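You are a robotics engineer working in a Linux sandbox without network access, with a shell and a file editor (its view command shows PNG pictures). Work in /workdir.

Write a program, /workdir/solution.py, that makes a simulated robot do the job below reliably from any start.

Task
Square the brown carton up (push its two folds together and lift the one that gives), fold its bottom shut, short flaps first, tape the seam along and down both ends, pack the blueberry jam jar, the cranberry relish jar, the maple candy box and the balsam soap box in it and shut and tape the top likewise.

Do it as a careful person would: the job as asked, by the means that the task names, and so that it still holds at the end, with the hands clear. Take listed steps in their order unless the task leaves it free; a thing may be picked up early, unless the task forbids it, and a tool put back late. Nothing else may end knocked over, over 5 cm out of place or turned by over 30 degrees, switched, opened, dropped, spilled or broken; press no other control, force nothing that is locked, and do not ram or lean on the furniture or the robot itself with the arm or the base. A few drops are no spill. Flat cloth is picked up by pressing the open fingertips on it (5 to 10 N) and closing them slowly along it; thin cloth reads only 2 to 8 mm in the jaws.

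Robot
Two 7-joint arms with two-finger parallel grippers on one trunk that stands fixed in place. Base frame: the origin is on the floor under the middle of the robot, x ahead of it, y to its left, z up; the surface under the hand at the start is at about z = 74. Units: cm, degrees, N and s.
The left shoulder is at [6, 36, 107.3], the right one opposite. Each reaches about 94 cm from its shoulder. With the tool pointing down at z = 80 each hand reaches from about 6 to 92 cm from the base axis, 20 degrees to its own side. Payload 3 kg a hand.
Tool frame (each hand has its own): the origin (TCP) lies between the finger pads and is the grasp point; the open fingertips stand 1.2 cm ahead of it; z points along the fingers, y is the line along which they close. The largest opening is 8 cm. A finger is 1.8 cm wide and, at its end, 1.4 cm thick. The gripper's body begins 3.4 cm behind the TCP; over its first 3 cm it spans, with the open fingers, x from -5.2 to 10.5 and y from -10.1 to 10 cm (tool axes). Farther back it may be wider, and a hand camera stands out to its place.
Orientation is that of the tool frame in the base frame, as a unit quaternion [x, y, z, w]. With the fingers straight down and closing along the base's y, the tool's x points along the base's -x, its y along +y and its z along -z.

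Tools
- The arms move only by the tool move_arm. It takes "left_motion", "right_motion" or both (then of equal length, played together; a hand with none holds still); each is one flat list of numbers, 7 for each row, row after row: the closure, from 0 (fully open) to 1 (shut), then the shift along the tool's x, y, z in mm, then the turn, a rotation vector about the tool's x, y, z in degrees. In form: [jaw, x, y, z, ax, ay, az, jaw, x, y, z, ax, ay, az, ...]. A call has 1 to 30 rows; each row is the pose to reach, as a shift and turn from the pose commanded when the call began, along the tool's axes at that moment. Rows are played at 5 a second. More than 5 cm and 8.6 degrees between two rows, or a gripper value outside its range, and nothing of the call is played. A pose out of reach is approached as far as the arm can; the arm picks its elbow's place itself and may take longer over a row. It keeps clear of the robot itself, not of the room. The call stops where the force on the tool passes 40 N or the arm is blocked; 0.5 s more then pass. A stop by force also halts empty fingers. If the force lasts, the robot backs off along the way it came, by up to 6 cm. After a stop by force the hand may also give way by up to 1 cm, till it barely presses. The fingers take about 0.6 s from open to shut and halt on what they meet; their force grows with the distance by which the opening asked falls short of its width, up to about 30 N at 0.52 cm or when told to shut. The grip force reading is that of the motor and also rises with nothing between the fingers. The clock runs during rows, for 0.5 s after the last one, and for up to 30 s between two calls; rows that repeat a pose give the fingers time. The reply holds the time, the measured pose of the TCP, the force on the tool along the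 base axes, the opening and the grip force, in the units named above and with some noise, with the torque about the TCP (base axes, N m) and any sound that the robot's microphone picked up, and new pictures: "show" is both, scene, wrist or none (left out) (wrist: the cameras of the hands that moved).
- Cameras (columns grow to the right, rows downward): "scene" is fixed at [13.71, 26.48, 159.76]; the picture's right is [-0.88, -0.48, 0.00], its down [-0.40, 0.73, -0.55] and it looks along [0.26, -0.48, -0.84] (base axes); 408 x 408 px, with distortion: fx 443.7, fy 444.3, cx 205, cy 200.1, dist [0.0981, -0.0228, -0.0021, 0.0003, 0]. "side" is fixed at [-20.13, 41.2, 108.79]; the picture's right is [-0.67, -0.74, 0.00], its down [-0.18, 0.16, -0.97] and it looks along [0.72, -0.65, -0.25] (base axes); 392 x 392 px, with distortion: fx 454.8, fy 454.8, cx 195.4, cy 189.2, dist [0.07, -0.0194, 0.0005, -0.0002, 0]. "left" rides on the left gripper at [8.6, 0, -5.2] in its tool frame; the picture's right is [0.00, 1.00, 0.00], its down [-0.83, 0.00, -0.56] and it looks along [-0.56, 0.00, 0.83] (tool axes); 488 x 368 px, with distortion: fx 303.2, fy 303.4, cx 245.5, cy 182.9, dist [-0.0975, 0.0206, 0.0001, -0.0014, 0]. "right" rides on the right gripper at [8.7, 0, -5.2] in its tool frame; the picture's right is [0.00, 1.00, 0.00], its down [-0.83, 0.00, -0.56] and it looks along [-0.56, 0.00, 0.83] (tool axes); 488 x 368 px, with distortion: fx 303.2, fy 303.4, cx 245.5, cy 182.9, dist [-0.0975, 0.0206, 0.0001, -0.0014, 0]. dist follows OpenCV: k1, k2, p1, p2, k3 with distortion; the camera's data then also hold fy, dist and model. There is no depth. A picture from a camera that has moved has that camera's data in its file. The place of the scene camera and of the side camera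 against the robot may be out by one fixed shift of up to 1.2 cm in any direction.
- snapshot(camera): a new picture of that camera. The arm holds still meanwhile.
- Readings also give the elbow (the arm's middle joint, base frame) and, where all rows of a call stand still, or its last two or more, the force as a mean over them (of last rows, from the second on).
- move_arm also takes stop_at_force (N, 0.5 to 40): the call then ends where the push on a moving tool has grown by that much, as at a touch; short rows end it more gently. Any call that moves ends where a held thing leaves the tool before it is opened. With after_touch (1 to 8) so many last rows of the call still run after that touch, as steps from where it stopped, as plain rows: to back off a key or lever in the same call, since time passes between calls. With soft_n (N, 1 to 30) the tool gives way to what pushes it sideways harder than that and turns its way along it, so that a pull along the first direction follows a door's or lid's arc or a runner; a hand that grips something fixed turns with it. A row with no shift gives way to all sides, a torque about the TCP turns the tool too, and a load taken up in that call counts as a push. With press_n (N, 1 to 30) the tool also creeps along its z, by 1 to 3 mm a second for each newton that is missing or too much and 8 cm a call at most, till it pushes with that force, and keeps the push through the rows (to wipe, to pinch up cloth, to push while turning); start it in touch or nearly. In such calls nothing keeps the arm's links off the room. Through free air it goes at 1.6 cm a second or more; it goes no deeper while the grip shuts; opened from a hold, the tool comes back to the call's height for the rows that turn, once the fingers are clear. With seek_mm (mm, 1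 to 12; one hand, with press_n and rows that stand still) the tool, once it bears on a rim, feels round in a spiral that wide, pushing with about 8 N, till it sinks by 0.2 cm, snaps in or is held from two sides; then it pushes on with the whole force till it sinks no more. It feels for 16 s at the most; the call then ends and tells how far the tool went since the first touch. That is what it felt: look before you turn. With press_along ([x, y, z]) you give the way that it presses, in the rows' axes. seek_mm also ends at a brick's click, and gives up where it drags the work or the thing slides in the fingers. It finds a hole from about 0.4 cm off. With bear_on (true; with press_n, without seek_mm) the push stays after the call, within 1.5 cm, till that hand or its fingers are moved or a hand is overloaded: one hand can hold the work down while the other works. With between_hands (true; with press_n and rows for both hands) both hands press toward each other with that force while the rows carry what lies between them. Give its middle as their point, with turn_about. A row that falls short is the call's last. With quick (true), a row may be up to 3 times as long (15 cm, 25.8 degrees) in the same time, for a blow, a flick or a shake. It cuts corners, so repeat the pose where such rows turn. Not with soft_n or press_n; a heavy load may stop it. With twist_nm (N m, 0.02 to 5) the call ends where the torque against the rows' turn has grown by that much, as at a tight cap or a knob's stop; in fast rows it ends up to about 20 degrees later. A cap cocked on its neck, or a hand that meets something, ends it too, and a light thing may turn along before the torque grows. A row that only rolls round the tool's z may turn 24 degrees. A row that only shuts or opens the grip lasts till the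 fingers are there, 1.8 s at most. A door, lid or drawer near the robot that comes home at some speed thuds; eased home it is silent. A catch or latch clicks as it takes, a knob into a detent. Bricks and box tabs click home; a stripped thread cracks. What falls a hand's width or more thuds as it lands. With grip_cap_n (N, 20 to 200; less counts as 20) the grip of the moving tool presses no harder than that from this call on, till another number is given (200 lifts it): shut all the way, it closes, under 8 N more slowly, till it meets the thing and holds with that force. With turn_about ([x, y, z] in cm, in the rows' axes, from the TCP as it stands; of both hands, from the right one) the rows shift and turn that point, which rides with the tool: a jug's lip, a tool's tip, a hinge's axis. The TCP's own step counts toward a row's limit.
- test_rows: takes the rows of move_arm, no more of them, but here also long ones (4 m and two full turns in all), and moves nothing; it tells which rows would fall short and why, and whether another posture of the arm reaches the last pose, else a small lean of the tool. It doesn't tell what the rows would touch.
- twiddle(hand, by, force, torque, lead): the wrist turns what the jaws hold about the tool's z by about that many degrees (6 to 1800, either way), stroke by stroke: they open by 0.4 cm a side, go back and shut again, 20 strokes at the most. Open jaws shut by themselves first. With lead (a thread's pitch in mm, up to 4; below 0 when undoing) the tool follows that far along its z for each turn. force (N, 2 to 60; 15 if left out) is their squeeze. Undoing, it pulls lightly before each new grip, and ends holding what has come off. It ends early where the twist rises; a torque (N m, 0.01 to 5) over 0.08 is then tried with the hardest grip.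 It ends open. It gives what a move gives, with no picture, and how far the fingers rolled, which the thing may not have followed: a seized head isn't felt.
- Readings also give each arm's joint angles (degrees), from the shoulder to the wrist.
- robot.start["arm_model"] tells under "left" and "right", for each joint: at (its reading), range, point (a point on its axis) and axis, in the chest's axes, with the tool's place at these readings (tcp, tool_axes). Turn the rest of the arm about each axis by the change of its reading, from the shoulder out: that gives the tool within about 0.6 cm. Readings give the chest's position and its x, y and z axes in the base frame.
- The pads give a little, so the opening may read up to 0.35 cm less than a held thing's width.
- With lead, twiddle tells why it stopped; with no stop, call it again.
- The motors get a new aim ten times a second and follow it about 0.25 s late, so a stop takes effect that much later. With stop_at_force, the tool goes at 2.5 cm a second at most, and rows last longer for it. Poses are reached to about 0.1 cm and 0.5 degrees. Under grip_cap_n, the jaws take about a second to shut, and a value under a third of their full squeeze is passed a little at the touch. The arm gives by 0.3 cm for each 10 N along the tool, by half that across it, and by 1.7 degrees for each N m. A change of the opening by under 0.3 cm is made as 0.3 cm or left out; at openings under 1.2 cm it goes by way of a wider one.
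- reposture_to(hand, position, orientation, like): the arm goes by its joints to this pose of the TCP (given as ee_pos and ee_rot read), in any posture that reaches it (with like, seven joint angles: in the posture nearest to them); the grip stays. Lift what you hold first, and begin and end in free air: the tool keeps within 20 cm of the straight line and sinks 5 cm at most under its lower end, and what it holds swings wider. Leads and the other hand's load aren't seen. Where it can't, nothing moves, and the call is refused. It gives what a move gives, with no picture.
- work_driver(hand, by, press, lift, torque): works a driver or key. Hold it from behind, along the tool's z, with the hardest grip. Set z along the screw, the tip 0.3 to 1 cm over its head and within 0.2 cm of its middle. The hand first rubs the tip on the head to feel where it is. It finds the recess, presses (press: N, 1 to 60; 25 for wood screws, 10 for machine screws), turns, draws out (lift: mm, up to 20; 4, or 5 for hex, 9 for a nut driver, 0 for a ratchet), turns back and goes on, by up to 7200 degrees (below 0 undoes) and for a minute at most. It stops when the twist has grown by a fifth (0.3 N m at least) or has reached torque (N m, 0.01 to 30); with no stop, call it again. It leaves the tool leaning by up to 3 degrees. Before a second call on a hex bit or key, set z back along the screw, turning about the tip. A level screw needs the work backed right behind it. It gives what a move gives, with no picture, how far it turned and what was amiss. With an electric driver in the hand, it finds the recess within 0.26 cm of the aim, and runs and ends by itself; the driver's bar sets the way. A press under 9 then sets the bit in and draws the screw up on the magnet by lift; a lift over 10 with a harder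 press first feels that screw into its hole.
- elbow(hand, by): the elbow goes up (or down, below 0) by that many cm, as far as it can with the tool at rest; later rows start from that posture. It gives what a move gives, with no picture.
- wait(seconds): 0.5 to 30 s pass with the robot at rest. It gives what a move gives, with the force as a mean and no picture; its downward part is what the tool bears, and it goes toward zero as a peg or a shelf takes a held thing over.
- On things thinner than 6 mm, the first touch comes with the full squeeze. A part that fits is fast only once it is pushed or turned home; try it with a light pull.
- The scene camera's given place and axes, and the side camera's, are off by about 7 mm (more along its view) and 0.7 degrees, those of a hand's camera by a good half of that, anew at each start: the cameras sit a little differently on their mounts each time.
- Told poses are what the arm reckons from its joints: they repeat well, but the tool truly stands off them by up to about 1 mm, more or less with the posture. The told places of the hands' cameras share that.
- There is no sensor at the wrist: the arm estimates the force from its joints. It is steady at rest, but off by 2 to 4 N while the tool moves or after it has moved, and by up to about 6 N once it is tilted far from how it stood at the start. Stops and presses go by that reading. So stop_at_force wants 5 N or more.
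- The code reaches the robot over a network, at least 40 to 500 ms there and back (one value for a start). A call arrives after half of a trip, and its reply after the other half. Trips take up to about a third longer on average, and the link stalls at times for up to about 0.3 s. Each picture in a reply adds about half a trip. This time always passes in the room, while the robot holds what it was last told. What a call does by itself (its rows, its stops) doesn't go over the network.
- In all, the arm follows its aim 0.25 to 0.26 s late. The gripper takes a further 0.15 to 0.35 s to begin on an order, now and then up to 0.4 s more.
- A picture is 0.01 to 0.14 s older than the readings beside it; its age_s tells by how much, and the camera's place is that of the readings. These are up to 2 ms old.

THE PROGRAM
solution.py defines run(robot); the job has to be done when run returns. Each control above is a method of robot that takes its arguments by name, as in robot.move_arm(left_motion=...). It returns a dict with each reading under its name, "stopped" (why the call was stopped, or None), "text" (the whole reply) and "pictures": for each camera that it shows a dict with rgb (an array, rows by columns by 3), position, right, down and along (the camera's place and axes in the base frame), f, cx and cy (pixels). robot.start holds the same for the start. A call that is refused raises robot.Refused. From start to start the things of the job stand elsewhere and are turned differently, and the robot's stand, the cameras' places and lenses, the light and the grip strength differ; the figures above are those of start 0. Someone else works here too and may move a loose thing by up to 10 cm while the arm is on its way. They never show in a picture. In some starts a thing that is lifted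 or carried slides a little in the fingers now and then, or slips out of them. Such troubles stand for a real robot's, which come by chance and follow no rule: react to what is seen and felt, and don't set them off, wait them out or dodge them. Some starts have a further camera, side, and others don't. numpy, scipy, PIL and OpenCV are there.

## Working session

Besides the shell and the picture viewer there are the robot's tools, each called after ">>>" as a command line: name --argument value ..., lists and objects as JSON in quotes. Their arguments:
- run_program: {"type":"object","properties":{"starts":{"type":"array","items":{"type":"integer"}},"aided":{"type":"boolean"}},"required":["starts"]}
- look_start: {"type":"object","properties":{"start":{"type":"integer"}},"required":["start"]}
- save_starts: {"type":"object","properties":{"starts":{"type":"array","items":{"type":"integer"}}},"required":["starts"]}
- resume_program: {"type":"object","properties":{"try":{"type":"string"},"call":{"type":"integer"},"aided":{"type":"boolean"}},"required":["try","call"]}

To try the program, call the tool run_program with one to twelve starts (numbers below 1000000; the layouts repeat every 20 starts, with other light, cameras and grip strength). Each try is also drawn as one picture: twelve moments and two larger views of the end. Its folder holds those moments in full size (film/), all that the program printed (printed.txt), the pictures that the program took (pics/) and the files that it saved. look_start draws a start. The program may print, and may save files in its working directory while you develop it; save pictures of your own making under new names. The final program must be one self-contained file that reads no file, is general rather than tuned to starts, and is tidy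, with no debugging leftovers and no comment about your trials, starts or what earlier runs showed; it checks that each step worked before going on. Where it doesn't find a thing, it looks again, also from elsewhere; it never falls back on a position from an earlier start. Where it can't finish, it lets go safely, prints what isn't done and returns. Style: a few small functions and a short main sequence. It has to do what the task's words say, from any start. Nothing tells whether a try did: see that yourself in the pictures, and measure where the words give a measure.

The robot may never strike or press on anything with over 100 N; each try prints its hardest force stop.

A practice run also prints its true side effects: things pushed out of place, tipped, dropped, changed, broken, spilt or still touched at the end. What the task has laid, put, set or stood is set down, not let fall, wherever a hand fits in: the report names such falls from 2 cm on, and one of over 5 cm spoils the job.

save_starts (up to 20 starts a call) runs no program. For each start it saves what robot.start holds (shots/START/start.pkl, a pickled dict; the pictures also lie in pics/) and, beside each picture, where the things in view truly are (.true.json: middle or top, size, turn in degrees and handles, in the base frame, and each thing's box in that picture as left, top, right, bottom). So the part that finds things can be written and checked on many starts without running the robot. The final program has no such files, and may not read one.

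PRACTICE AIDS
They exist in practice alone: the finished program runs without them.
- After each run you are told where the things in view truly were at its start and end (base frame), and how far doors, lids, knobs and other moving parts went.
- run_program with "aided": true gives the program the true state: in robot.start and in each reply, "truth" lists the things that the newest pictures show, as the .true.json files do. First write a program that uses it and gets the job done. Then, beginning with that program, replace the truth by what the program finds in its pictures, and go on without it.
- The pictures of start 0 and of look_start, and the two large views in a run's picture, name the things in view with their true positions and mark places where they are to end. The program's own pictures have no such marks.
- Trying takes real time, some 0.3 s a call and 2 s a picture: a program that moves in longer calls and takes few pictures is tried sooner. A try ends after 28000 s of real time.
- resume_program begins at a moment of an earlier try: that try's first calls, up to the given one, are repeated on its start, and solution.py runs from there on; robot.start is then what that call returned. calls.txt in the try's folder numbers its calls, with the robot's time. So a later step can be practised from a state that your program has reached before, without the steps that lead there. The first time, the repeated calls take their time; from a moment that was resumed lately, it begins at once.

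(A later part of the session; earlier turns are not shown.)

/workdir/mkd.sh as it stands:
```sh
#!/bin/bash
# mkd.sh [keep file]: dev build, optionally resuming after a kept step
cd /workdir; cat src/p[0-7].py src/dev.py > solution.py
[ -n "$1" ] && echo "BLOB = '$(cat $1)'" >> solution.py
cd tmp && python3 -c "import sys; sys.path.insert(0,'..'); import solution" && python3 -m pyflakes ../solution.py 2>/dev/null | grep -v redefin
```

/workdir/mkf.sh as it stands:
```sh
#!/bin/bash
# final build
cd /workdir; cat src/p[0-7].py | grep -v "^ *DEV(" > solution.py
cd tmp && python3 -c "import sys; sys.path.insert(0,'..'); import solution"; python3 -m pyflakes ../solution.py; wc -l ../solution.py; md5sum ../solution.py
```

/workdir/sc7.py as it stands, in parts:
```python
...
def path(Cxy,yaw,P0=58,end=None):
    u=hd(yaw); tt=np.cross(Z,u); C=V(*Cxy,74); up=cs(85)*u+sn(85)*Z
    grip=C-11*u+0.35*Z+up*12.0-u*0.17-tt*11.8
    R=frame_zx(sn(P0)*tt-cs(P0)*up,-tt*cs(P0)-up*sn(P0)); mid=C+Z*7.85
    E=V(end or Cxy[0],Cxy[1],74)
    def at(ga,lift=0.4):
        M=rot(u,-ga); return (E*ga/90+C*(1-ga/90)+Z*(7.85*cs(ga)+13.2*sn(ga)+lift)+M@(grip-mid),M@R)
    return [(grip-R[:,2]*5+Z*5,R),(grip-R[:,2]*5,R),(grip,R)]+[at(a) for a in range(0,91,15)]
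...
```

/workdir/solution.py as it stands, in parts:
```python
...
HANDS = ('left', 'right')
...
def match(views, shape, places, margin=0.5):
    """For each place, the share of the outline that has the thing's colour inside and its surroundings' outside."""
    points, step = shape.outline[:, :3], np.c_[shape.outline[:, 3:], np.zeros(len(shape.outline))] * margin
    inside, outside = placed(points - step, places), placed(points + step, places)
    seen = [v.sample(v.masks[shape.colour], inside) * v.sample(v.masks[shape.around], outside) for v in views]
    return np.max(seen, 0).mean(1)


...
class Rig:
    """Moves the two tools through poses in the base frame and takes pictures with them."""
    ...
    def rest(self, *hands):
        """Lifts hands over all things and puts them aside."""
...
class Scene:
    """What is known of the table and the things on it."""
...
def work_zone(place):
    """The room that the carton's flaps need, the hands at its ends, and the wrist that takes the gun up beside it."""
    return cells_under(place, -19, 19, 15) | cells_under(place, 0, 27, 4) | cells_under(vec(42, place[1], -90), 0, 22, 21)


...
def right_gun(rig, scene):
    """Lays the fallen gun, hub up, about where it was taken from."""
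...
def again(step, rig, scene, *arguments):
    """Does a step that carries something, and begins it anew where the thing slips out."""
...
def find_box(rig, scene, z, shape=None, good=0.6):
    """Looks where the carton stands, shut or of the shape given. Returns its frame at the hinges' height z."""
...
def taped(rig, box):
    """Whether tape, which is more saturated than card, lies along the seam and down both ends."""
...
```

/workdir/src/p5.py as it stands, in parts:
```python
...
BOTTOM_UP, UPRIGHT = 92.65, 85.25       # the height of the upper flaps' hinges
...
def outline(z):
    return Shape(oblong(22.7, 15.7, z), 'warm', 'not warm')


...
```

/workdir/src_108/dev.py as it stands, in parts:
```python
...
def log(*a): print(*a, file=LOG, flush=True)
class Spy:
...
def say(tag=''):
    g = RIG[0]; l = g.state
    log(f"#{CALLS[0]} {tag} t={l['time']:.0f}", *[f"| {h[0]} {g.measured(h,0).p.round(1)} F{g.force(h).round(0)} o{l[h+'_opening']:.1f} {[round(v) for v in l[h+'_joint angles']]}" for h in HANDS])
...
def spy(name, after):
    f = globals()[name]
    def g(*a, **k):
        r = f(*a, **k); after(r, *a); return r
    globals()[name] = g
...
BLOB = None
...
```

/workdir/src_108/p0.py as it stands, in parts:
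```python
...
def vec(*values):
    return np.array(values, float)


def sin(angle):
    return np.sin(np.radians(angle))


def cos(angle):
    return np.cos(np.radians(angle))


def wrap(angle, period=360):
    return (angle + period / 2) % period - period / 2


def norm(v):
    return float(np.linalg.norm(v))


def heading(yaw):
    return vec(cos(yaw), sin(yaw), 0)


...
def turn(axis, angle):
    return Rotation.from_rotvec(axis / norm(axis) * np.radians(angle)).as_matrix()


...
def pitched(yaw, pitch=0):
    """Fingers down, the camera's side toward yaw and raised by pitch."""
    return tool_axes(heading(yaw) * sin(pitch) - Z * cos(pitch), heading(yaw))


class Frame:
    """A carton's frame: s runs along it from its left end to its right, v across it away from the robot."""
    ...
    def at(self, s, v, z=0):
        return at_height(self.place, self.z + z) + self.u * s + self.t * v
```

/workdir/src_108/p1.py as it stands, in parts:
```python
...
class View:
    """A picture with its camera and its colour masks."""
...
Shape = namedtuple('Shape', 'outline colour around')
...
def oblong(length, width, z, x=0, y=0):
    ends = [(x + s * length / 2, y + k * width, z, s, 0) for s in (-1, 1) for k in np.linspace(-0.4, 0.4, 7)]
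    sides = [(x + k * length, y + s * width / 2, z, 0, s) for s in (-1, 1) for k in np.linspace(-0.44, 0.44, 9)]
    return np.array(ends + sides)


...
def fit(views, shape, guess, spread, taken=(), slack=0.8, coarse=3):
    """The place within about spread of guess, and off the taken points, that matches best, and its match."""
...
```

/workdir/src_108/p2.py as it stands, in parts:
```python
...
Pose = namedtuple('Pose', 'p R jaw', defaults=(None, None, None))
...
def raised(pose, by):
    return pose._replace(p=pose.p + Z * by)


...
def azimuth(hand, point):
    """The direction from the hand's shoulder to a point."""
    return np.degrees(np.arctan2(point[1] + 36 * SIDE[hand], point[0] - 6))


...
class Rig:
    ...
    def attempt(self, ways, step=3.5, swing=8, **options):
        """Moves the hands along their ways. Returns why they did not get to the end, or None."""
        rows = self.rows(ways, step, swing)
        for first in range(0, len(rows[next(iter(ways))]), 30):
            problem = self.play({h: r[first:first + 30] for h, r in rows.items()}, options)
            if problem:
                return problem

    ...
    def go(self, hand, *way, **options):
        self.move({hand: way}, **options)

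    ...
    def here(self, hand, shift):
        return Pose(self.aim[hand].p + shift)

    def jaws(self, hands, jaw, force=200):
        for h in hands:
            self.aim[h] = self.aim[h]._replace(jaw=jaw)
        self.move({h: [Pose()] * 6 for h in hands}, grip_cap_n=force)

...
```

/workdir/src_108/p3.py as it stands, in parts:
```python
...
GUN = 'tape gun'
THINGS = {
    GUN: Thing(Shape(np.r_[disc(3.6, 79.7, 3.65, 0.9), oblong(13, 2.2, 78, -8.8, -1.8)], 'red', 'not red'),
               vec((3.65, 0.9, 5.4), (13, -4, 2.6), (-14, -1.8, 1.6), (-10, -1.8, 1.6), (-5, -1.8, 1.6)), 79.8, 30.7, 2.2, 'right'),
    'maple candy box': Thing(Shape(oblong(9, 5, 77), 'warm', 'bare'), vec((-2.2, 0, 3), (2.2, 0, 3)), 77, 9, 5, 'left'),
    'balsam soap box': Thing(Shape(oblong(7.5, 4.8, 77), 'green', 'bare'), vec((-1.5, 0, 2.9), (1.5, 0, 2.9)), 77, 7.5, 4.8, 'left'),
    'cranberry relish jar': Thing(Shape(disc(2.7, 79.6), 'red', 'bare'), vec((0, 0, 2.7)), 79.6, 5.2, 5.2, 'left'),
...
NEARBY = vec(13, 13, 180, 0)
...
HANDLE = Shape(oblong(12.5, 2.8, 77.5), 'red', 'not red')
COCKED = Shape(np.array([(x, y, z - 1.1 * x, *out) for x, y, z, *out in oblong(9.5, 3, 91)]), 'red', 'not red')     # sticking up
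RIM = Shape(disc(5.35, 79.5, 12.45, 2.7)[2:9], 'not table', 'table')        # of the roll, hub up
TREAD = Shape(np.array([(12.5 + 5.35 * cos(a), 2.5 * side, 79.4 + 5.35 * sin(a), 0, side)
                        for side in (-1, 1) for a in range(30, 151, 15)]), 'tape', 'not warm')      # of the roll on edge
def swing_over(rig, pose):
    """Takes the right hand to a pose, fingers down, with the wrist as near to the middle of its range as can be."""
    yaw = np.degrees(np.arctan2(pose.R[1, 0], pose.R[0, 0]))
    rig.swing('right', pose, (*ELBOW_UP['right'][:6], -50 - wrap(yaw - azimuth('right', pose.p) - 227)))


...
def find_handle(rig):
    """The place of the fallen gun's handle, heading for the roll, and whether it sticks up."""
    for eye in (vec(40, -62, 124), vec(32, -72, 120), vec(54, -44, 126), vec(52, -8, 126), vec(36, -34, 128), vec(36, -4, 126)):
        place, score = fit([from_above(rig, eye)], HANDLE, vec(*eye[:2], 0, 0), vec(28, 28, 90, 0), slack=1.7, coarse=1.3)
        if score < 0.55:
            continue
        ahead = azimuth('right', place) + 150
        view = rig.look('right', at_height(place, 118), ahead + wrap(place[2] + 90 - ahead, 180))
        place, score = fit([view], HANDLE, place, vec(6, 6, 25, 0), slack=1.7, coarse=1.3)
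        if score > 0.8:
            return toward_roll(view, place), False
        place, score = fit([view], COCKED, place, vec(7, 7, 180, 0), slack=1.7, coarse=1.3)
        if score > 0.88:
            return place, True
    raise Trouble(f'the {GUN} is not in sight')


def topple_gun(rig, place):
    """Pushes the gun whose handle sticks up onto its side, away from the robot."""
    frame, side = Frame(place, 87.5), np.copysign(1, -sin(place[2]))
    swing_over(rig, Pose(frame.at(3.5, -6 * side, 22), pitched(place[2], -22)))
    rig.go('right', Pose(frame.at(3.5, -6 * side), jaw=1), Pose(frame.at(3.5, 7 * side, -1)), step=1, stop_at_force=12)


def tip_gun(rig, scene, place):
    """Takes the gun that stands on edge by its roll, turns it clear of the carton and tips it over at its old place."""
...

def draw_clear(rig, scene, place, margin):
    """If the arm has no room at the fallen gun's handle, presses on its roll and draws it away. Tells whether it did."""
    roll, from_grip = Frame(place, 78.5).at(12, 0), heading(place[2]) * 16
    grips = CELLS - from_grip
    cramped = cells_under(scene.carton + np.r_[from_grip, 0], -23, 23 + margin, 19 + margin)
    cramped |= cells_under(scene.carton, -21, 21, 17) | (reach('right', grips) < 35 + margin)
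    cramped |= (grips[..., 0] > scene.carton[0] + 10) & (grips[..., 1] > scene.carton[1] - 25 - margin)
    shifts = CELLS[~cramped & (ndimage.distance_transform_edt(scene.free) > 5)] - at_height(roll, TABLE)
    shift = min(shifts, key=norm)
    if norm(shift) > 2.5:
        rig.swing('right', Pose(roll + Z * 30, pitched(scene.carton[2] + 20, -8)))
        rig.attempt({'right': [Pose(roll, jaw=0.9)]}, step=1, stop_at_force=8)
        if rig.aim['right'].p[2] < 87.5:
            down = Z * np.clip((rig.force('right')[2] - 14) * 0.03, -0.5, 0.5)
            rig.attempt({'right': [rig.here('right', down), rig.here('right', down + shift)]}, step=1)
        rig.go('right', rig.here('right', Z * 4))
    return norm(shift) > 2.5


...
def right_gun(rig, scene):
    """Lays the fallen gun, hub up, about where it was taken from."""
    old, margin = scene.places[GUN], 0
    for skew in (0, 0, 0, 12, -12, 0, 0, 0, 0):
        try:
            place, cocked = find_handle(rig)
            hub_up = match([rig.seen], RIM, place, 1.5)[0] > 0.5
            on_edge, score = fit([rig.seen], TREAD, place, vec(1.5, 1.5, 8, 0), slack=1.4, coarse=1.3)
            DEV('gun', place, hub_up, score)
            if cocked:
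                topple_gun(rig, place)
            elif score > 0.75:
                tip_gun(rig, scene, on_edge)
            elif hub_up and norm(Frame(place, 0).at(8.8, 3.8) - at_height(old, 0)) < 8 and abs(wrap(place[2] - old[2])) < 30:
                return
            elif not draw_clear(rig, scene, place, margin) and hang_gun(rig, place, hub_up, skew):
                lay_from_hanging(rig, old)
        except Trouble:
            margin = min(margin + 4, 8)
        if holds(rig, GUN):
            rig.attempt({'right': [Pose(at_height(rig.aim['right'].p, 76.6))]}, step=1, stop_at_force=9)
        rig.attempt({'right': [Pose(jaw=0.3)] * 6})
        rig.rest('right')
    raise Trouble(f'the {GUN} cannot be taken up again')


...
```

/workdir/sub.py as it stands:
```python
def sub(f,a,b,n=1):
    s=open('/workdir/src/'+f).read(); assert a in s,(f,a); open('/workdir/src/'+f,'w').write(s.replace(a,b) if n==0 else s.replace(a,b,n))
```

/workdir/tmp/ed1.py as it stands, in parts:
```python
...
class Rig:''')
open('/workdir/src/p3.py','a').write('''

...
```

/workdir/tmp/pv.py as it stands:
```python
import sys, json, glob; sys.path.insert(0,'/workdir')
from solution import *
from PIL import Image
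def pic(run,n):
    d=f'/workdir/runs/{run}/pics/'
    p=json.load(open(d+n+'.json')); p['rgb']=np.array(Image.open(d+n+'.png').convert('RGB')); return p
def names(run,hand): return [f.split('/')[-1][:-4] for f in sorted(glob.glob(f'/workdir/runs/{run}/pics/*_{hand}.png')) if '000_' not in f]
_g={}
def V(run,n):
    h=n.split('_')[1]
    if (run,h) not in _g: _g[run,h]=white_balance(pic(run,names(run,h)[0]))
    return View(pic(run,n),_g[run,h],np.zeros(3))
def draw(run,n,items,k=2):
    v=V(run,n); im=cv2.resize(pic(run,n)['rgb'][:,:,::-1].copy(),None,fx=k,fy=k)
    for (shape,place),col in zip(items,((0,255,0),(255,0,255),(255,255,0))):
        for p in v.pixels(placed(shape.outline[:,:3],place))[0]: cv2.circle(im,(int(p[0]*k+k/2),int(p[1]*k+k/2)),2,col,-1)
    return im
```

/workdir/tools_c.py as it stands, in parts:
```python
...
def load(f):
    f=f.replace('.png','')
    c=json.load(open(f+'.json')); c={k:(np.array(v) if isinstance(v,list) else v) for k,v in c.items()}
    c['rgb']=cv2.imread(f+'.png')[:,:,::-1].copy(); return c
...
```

View /workdir/tmp/a.png

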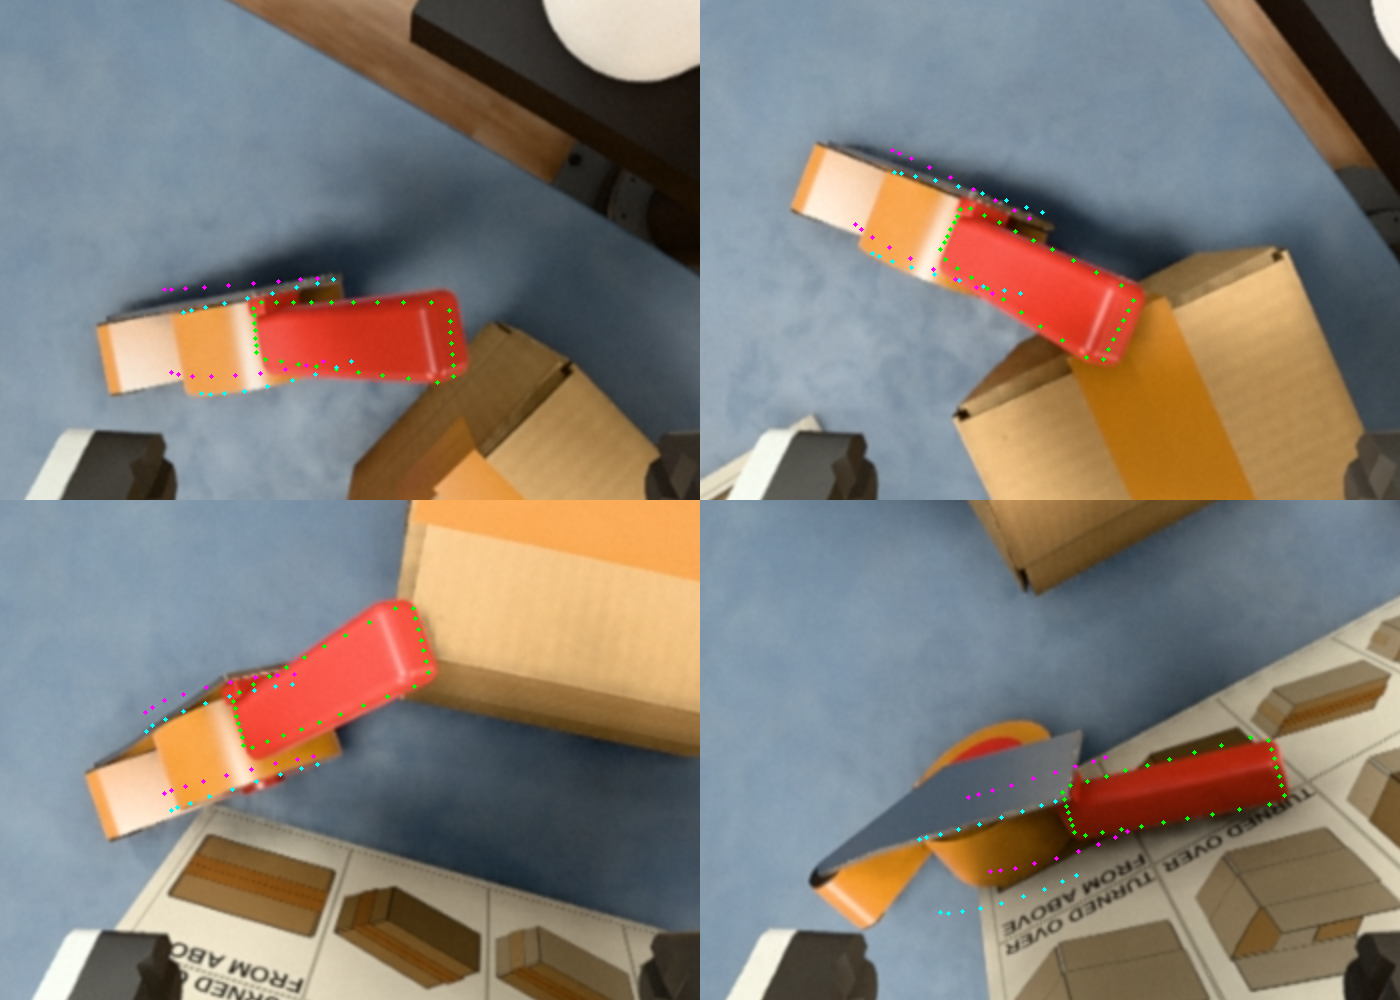

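```bash
cd /workdir; cat > tmp/ed.py <<'E'
import sys; sys.path.insert(0,'/workdir')
from sub import sub
sub('p3.py',"""COCKED = Shape(np.array([(x, y, z - 1.1 * x, *out) for x, y, z, *out in oblong(9.5, 3, 91)]), 'red', 'not red')     # sticking up""",
"""COCKED = Shape(np.array([(x + 6.2, y, z - 1.1 * x, *out) for x, y, z, *out in oblong(9.5, 3, 91)]), 'red', 'not red')     # sticking up""")
sub('p3.py',"""        place, score = fit([view], COCKED, place, vec(7, 7, 180, 0), slack=1.7, coarse=1.3)""",
"""        place, score = fit([view], COCKED, place, vec(13, 13, 180, 0), slack=1.7, coarse=1.3)""")
s=open('/workdir/src/p3.py').read()
a=s.index('def topple_gun'); b=s.index('def draw_clear')
s=s[:a]+'''def tip_gun(rig, scene, place, lean):
    """Takes the gun that stands on edge by its roll, turns it clear of the carton and tips it over at its old place.

    The hand leans away from the handle by lean.
    """
    old, over_handle = scene.places[GUN], abs(wrap(place[2] - azimuth('right', place) - 47)) < 158      # the wrist's range
    hub, plumb = Frame(place, 79.4), pitched(place[2] + 180 * over_handle)
    grasp = Pose(hub.at(12.5 + 3.4 * sin(lean), 0, 3.4 * cos(lean)), turn(hub.t, lean) @ plumb, 0)
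    clear, goal, R = Frame(scene.carton, 84.3).at(33, 14), Frame(old, 82.8).at(3.6, 0), pitched(old[2] + 180)
    near = grasp._replace(p=grasp.p - grasp.R[:, 2] * 5)
    swing_over(rig, Pose(near.p + Z * 22, plumb))
    rig.attempt({'right': [raised(near, 20)]})
    rig.attempt({'right': [near, grasp]}, step=1, stop_at_force=12)
    if norm(rig.aim['right'].p - grasp.p) < 2.2:
        rig.jaws(['right'], 1)
        rig.attempt({'right': [Pose(grasp.p + Z * 1.5), Pose(clear), Pose(R=R), Pose(goal + Z * 1.5),
                               Pose(goal, turn(heading(old[2]), 45) @ R)]}, step=1, swing=4)
        rig.jaws(['right'], 0)
        rig.go('right', rig.here('right', rig.aim['right'].R[:, 2] * -7), step=0.6)


'''+s[b:]
open('/workdir/src/p3.py','w').write(s)
sub('p3.py',"""            if cocked:
                topple_gun(rig, place)
            elif score > 0.75:
                tip_gun(rig, scene, on_edge)
""","""            if cocked or score > 0.75:
                tip_gun(rig, scene, on_edge, 40 * cocked)
""")
E
python3 tmp/ed.py; ./mkf.sh; cd tmp; cat > m4.py <<'E'
from pv import *
np.set_printoptions(precision=2,suppress=True)
r='108_start722'
for n in ('246','260','275','290'):
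    v=V(r,n+'_right'); g=vec(*v.eye[:2],0,0)
    ph,sh=fit([v],HANDLE,g,vec(6,6,90,0),slack=1.7,coarse=1.3)
    p,s=fit([v],COCKED,ph,vec(13,13,180,0),slack=1.7,coarse=1.3)
    t,st=fit([v],TREAD,p,vec(1.5,1.5,8,0),slack=1.4,coarse=1.3)
    print(n,round(sh,2),p,round(s,2),t,round(st,2))
print(fit([V(r,'200_right')],THINGS[GUN].shape,vec(44,-59,0,0),NEARBY))
print(fit([V(r,'197_right')],outline(BOTTOM_UP+.35),vec(42,-25,-111,0),vec(5,5,15,0)))
E
python3 m4.py; sed -n 195,200p ../runs/108_start722/calls.txt; ls ../runs/*/keep_3.txt | awk -F'start' '{split($2,a,"/"); if (a[1]%20==2) print}'
```

```text
1486 ../solution.py
d3706ec77d12fdb3d78484aec855578f  ../solution.py
246 0.71 [ 32.4  -36.56 -55.59   0.  ] 1.0 [ 30.92 -36.02 -47.9    0.  ] 0.49
260 0.71 [ 39.56 -32.92 -63.95   0.  ] 1.0 [ 37.13 -33.15 -52.27   0.  ] 0.57
275 0.71 [ 52.31 -25.74 -65.09   0.  ] 0.96 [ 52.09 -25.91 -60.13   0.  ] 0.52
290 0.78 [  70.7   -21.19 -102.08    0.  ] 0.97 [  71.69  -25.41 -102.23    0.  ] 0.45
(array([ 44.43, -58.7 ,  22.06,   0.  ]), np.float32(0.99564904))
(array([  41.73,  -24.3 , -107.52,    0.  ]), np.float32(0.6555098))
195 417.3 s move_arm
196 419.8 s reposture_to
197 421.0 s move_arm
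198 423.6 s reposture_to
199 426.2 s move_arm
200 426.2 s snapshot
../runs/054_start102/keep_3.txt
../runs/064_start122/keep_3.txt
../runs/071_start142/keep_3.txt
../runs/079_start302/keep_3.txt
../runs/100_start422/keep_3.txt
../runs/102_start442/keep_3.txt
../runs/104_start422/keep_3.txt
python3.13: No module named pyflakes
```

```bash
cd /workdir; cat > src/t23.py <<'E'

def run(robot):
    rig, scene = Rig(Spy(robot)), Scene(); RIG.append(rig); SC.append(scene)
    d = pickle.loads(zlib.decompress(base64.b64decode(BLOB))); CALLS[0] = 198
    scene.__dict__.update(d['scene'])
    rig.aim['right'] = rig.aim['right']._replace(jaw=0.4)
    scene.carton = vec(41.73, -24.3, -107.5, 0); scene.places[GUN] = vec(44.43, -58.7, 22.06, 0); scene.gun_home = scene.places[GUN]
    try:
        right_gun(rig, scene); rig.rest('right'); print('righted', CALLS[0])
        print(again(lay_tape, rig, scene, BOTTOM_UP)); again(return_gun, rig, scene, work_zone(scene.carton)); rig.rest(*HANDS)
        print(taped(rig, find_box(rig, scene, BOTTOM_UP)))
    except Trouble as why:
        print('STOP', str(why)[:100]); log(traceback.format_exc()[-300:]); say('END')
spy('tip_gun', lambda r, rig, *a: say('tipped'))
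E
./mkd.sh runs/104_start422/keep_3.txt; cat src/t23.py >> solution.py
```

```text
(no output)
```

>>> resume_program --try "108_start722" --call 198 --aided true

```text
start 722: the program ran to its end; ended at 597 s after 81 calls; force stops 0; side effects: gift carton back bottom is still touched; gift carton front bottom is still touched; picture: runs/109_start722/film.png
truly, at the start (base frame, cm): brown carton middle [39.1, -18.5, 74.2], turned -86.0 degrees; blueberry jam jar middle [52.7, 1.0, 76.8], turned -85.0 degrees; brown carton inside top [34.2, -18.8, 81.8], turned -86.0 degrees; cranberry relish jar middle [53.7, 10.2, 76.8], turned -114.0 degrees; maple candy box middle [37.0, 1.6, 75.5], turned -63.0 degrees; balsam soap box middle [38.6, 13.9, 75.5], turned 29.0 degrees; brown carton back top flap middle [49.6, -32.7, 75.1], turned to 0.0 degrees (shut 90.0, open 0.0); brown carton right top flap middle [49.5, -36.2, 74.4], turned to -0.0 degrees (shut 90.0, open 0.0); brown carton back wall middle [40.3, -33.4, 75.1], turned to 178.0 degrees (shut 90.0, open 0.0); brown carton right wall middle [40.5, -36.9, 74.4], turned to 2.0 degrees (shut 90.0, open 0.0); brown carton front top flap middle [48.5, -17.7, 74.2], turned to 0.0 degrees (shut 90.0, open 0.0); brown carton left top flap middle [47.8, -14.3, 74.8], turned to 0.0 degrees (shut 90.0, open 0.0); brown carton back bottom flap middle [30.9, -34.1, 75.1], turned to 0.0 degrees (shut 90.0, open 0.0); brown carton left wall middle [38.8, -15.0, 74.8], turned to 2.0 degrees (shut 90.0, open 0.0); carton leaflet middle [74.7, -19.8, 87.3], turned -94.0 degrees; brown carton right bottom flap middle [31.6, -37.6, 74.4], turned to -0.0 degrees (shut 90.0, open 0.0)
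truly, at the end (base frame, cm): brown carton middle [36.6, -22.9, 87.1], turned -113.0 degrees; blueberry jam jar middle [60.0, 4.0, 76.8], turned -85.0 degrees; brown carton inside top [43.7, -25.9, 92.1], turned -113.0 degrees; cranberry relish jar middle [53.9, 13.1, 76.8], turned -115.0 degrees; maple candy box middle [47.0, 23.8, 75.5], turned -63.0 degrees; balsam soap box middle [38.6, 13.9, 75.5], turned 29.0 degrees; brown carton right bottom flap middle [40.8, -32.4, 92.1], turned to 93.7 degrees (shut 90.0, open 0.0); brown carton front bottom flap middle [40.1, -24.4, 92.7], turned to 90.4 degrees (shut 90.0, open 0.0); brown carton back bottom flap middle [47.5, -26.8, 92.7], turned to 90.4 degrees (shut 90.0, open 0.0); brown carton right wall middle [39.5, -35.9, 87.1], turned to 92.4 degrees (shut 90.0, open 0.0); brown carton left bottom flap middle [46.8, -18.9, 92.1], turned to 94.0 degrees (shut 90.0, open 0.0); brown carton back wall middle [51.0, -28.3, 87.1], turned to 87.6 degrees (shut 90.0, open 0.0); red tape gun middle [47.5, -62.1, 76.9], turned 43.0 degrees; brown carton right top flap middle [39.5, -35.9, 78.1], turned to -0.1 degrees (shut 90.0, open 0.0); brown carton front top flap middle [36.5, -22.9, 77.8], turned to -1.9 degrees (shut 90.0, open 0.0); brown carton left wall middle [48.1, -15.3, 87.1], turned to 92.4 degrees (shut 90.0, open 0.0)
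truly, parts that move: brown carton back top flap turns from 90 (shut) to 0 (open) degrees: 0 at the start, 0 to 3.6 on the way, 3.4 at the end; brown carton right top flap turns from 90 (shut) to 0 (open) degrees: -0 at the start, -0.1 to -0 on the way, -0.1 at the end; brown carton back wall turns from 90 (shut) to 0 (open) degrees: 178 at the start, 45 to 178 on the way, 87.6 at the end; brown carton right wall turns from 90 (shut) to 0 (open) degrees: 2 at the start, 2 to 135 on the way, 92.4 at the end; brown carton front top flap turns from 90 (shut) to 0 (open) degrees: 0 at the start, -2.1 to 1.5 on the way, -1.9 at the end; brown carton left top flap turns from 90 (shut) to 0 (open) degrees: 0 at the start, 0 to 0.1 on the way, 0.1 at the end; brown carton back bottom flap turns from 90 (shut) to 0 (open) degrees: 0 at the start, 0 to 90.4 on the way, 90.4 at the end; brown carton left wall turns from 90 (shut) to 0 (open) degrees: 2 at the start, 2 to 135 on the way, 92.4 at the end
righted 223
STOP the tape gun could not be gripped
```

```bash
cd /workdir; cut -c1-260 runs/109_start722/log.txt
```

```text
#206 handle (array([ 32.41, -36.54, -55.7 ,   0.  ]), True) 1.0 ([39.6, -44.7, 82.7], -49.0, 90)
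    gun [ 32.41 -36.54 -55.7    0.  ] False 0.48147023
#214 tipped t=467 | l [ 46.  22. 110.] F[ 2. -0.  2.] o8.0 [22, -23, -2, 138, -1, 65, 20] | r [ 49.6 -62.   87.7] F[ 0. -2. -1.] o8.0 [-59, 34, 23, 104, 10, 83, -62]
#221 handle (array([ 42.24, -68.38,  41.53,   0.  ]), False) 0.96 ([47.5, -62.1, 76.9], 43.0, 0)
    gun [ 42.24 -68.38  41.53   0.  ] True 0.27623618
#225 locate [  42.13  -23.02 -104.41    0.  ] 0.99 babo=90 bawa=88 frbo=90 lebo=94 ribo=94 tilt 90 ([42.7, -24.0, 92.1], -105.0)
#235 locate [  42.81  -24.63 -112.41    0.  ] 0.99 babo=90 bawa=88 frbo=90 lebo=94 ribo=94 tilt 90 ([43.3, -25.6, 92.1], -113.0)
#237 shoved [  42.81  -24.63 -112.41    0.  ]
#244 hold [-0.6 -0.6 20.8]
#244 long True [-0.6 -0.6 20.8]
#246 locate [  43.26  -24.86 -112.19    0.  ] 0.74 babo=90 bato=4 bawa=88 frbo=90 lebo=94 ribo=94 tilt 90 ([43.7, -25.9, 92.1], -113.0)
 1243, in lay_tape
    take(rig, scene, GUN)
    ~~~~^^^^^^^^^^^^^^^^^
  File "solution.py", line 1531, in g
    r = f(*a, **k); after(r, *a); return r
  File "solution.py", line 566, in take
    raise Trouble(f'the {name} could not be gripped')
<run_path>.Trouble: the tape gun could not be gripped

#279 END t=597 | l [ 39.8 -29.9  94.3] F[ 1. -2. 21.] o8.0 [42, 35, 21, 100, -106, 16, 105] | r [ 45.8 -66.   92.7] F[-0. -1.  0.] o4.7 [-101, 8, 60, 138, 13, 36, -93]
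```

View /workdir/runs/109_start722/film.png

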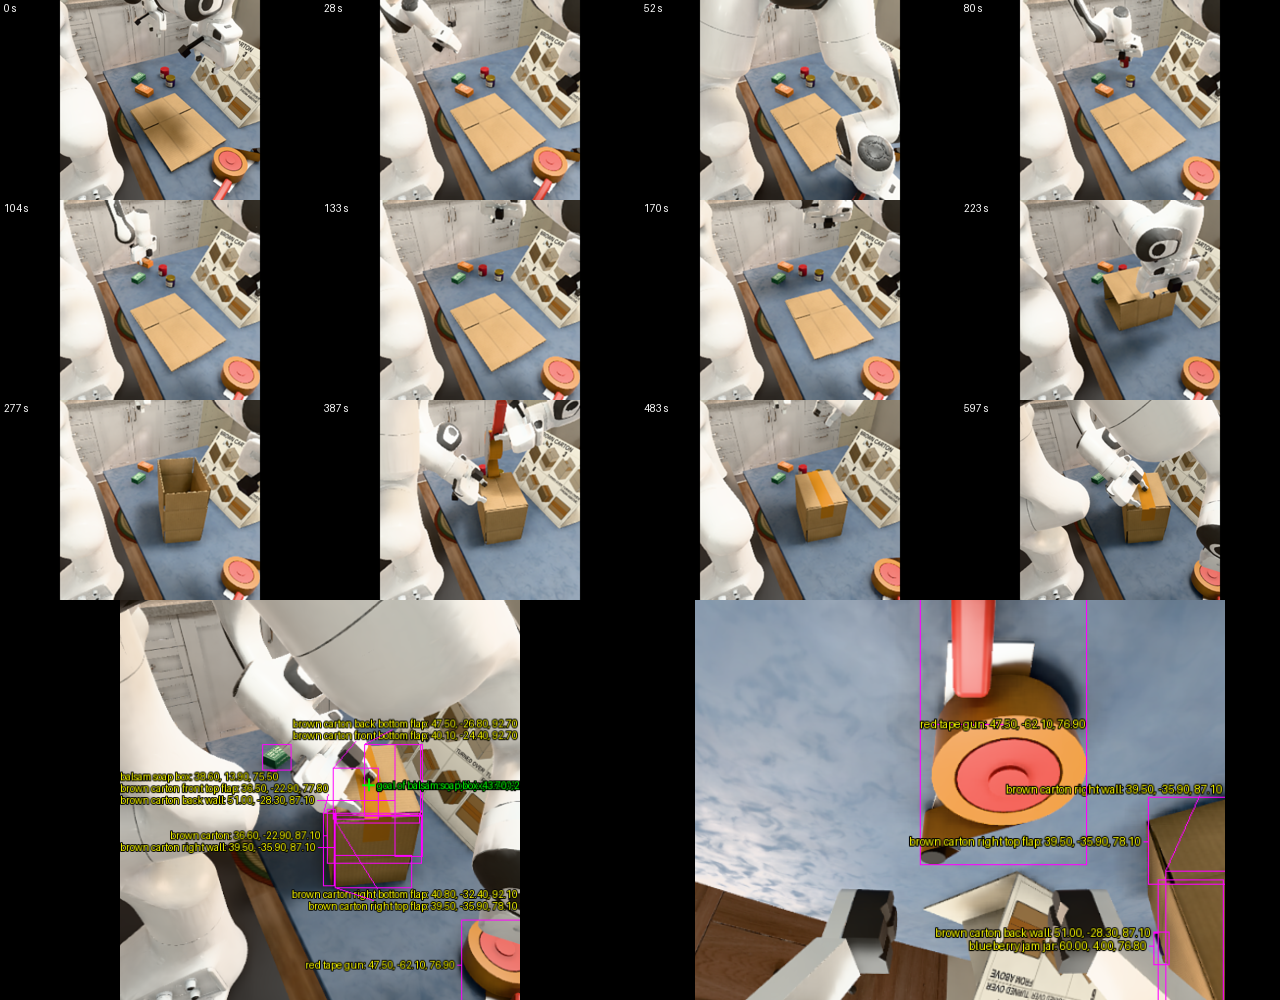

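```bash
cd /workdir/tmp; cat > m5.py <<'E'
from pv import *
np.set_printoptions(precision=2,suppress=True)
r='109_start722'; N=names(r,'right')[-4:]; S=THINGS[GUN].shape; ims=[]
for a,b in (N[:2],N[2:]):
    p,s=fit([V(r,a)],S,vec(47,-62,0,0),NEARBY); print(a,p,s,match([V(r,b)],S,p),match([V(r,b)],S,p,.8),match([V(r,b)],S,p,1.1))
ims=[draw(r,a,[(S,p)],1),draw(r,b,[(S,p)],1)]
r='108_start722'; a,b='200_right','203_right'
p,s=fit([V(r,a)],S,vec(47,-62,0,0),NEARBY); print(a,p,s,match([V(r,b)],S,p),match([V(r,b)],S,p,.8))
ims.append(draw(r,b,[(S,p)],1))
cv2.imwrite('a.png',np.hstack(ims))
E
cp ../solution.py /tmp/dev_sol.py; cd ..; ./mkf.sh; cd tmp; python3 m5.py; grep -n "def calibrate_depth" -A22 ../src/p4.py
```

```text
1486 ../solution.py
d3706ec77d12fdb3d78484aec855578f  ../solution.py
317_right [ 47.91 -61.66  42.57   0.  ] 0.87979585 [0.22] [0.31] [0.38]
322_right [ 47.99 -61.65  42.11   0.  ] 0.998136 [0.22] [0.3] [0.37]
200_right [ 44.42 -58.7   22.07   0.  ] 0.99536407 [0.25] [0.31]
47:def calibrate_depth(rig, sheet):
48-    """Finds how far the right camera is out along its view, from the size at which it has just seen the flat carton."""
49-    def score(nearer):
50-        shape = SHEET._replace(outline=SHEET.outline + (0, 0, nearer, 0, 0))
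51-        return fit([rig.seen], shape, sheet, vec(1.5, 1.5, 3, 0), slack=0.45, coarse=1)[1]
52-
53-    rig.offset['right'][2] = max(np.linspace(-1.5, 1.5, 11), key=score)
54-
55-
56-def slide(rig, way):
57-    """Presses both hands on the flat carton and slides it along a way, at whose end the hands stand abreast."""
58-    def pose(hand, place, height):
59-        yaw = place[2] - way[-1][2] - 80
60-        point = at_height(place, 75.9 + height) + heading(yaw) * 13.5 * SIDE[hand] + heading(yaw + 90) * np.clip(44 - way[0][0], 0, 6)
61-        return Pose(point, pitched(yaw + 180, 8 * (hand == 'left')), 0.5)
62-
63-    rig.rest(*HANDS)
64-    rig.both(lambda h: [pose(h, way[0], 14), pose(h, way[0], 1.5)])
65-    rig.both(lambda h: [pose(h, way[0], -0.45)] * 2, step=0.6)
66-    rig.both(lambda h: [pose(h, place, -0.45) for place in way], step=1.2, swing=4)
67-    rig.both(lambda h: [pose(h, way[-1], 2), pose(h, way[-1], 16)])
68-
69-
python3.13: No module named pyflakes
```

View /workdir/tmp/a.png

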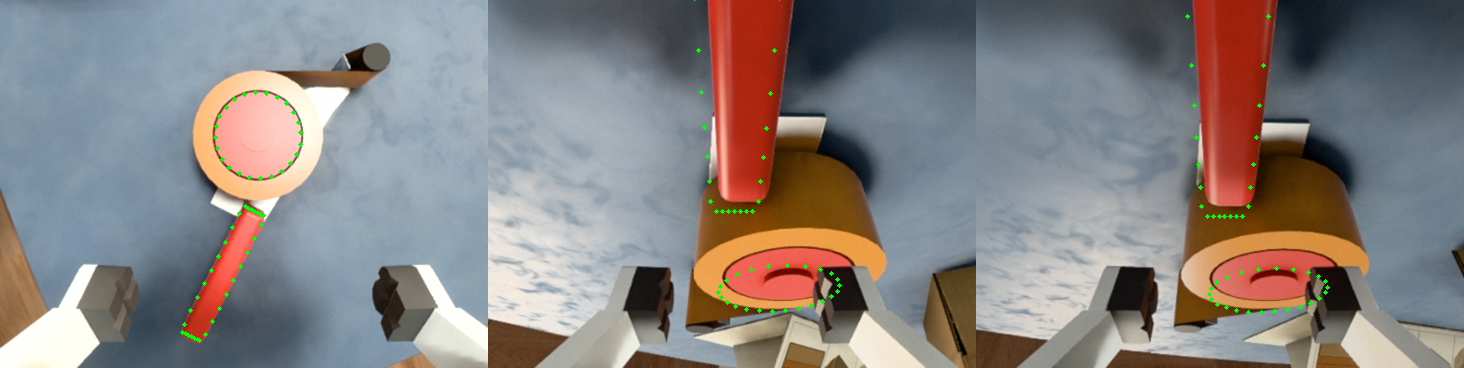

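```bash
cd /workdir/tmp; cat > m6.py <<'E'
from pv import *
import pickle,zlib,base64,os
from multiprocessing import Pool
np.set_printoptions(precision=2,suppress=True,linewidth=200)
def job(d):
    r=d.split('/')[-1]; out=[]
    if not os.path.exists(d+'/keep_0.txt') or not os.path.exists(d+'/keep_3.txt'): return out
    k=pickle.loads(zlib.decompress(base64.b64decode(open(d+'/keep_3.txt').read())))
    N=names(r,'right'); P=[json.load(open(f'{d}/pics/{n}.json')) for n in N]; S=THINGS[GUN].shape
    for i in range(len(N)-1):
        if abs(P[i]['position'][2]-105)<.6 and abs(P[i+1]['position'][2]-86.6)<.6:
            a,b=(View(pic(r,n),k['gains']['right'],k['offset']['right']) for n in N[i:i+2])
            p,s=fit([a],S,vec(*a.eye[:2],0,0),NEARBY)
            sh=lambda R:np.array([p+np.r_[heading(q),0]*R for q in range(0,360,30)])
            out.append((r,[match([b],S,p,m)[0] for m in (.5,.8,1)]+[f(match([b],S,sh(R),m)) for m in (.5,.8) for R in (2,4) for f in (np.mean,np.max)])); break
    return out
R=sum(Pool(8).map(job,glob.glob('/workdir/runs/09[0-9]_*')+glob.glob('/workdir/runs/10[0-7]_*')+glob.glob('/workdir/runs/08[0-9]_*')),[])
A=np.array([x[1] for x in R]); print(len(A)); print(np.quantile(A,[0,.05,.25,.5,.75,1],axis=0))
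print([(R[i][0],A[i,0].round(2)) for i in A[:,0].argsort()[:5]])
E
OMP_NUM_THREADS=1 python3 m6.py
```

```text
41
[[0.36 0.41 0.43 0.06 0.19 0.02 0.04 0.09 0.27 0.03 0.07]
 [0.36 0.46 0.5  0.09 0.21 0.02 0.04 0.15 0.3  0.04 0.15]
 [0.39 0.49 0.54 0.1  0.25 0.02 0.07 0.16 0.31 0.05 0.2 ]
 [0.42 0.54 0.57 0.11 0.27 0.03 0.09 0.17 0.34 0.05 0.22]
 [0.5  0.62 0.67 0.11 0.28 0.04 0.18 0.18 0.37 0.06 0.25]
 [0.64 0.76 0.79 0.12 0.33 0.05 0.27 0.2  0.45 0.07 0.3 ]]
[('087_start304', np.float32(0.36)), ('081_start226', np.float32(0.36)), ('087_start226', np.float32(0.36)), ('081_start304', np.float32(0.36)), ('107_start606', np.float32(0.37))]
```

```bash
cd /workdir; ./mkf.sh 2>/dev/null; cp -r src src_110 ; rm src_110/t*.py; cd tmp; python3 g4.py $(ls ../runs | grep ^108_)
```

```text
1486 ../solution.py
d3706ec77d12fdb3d78484aec855578f  ../solution.py
```

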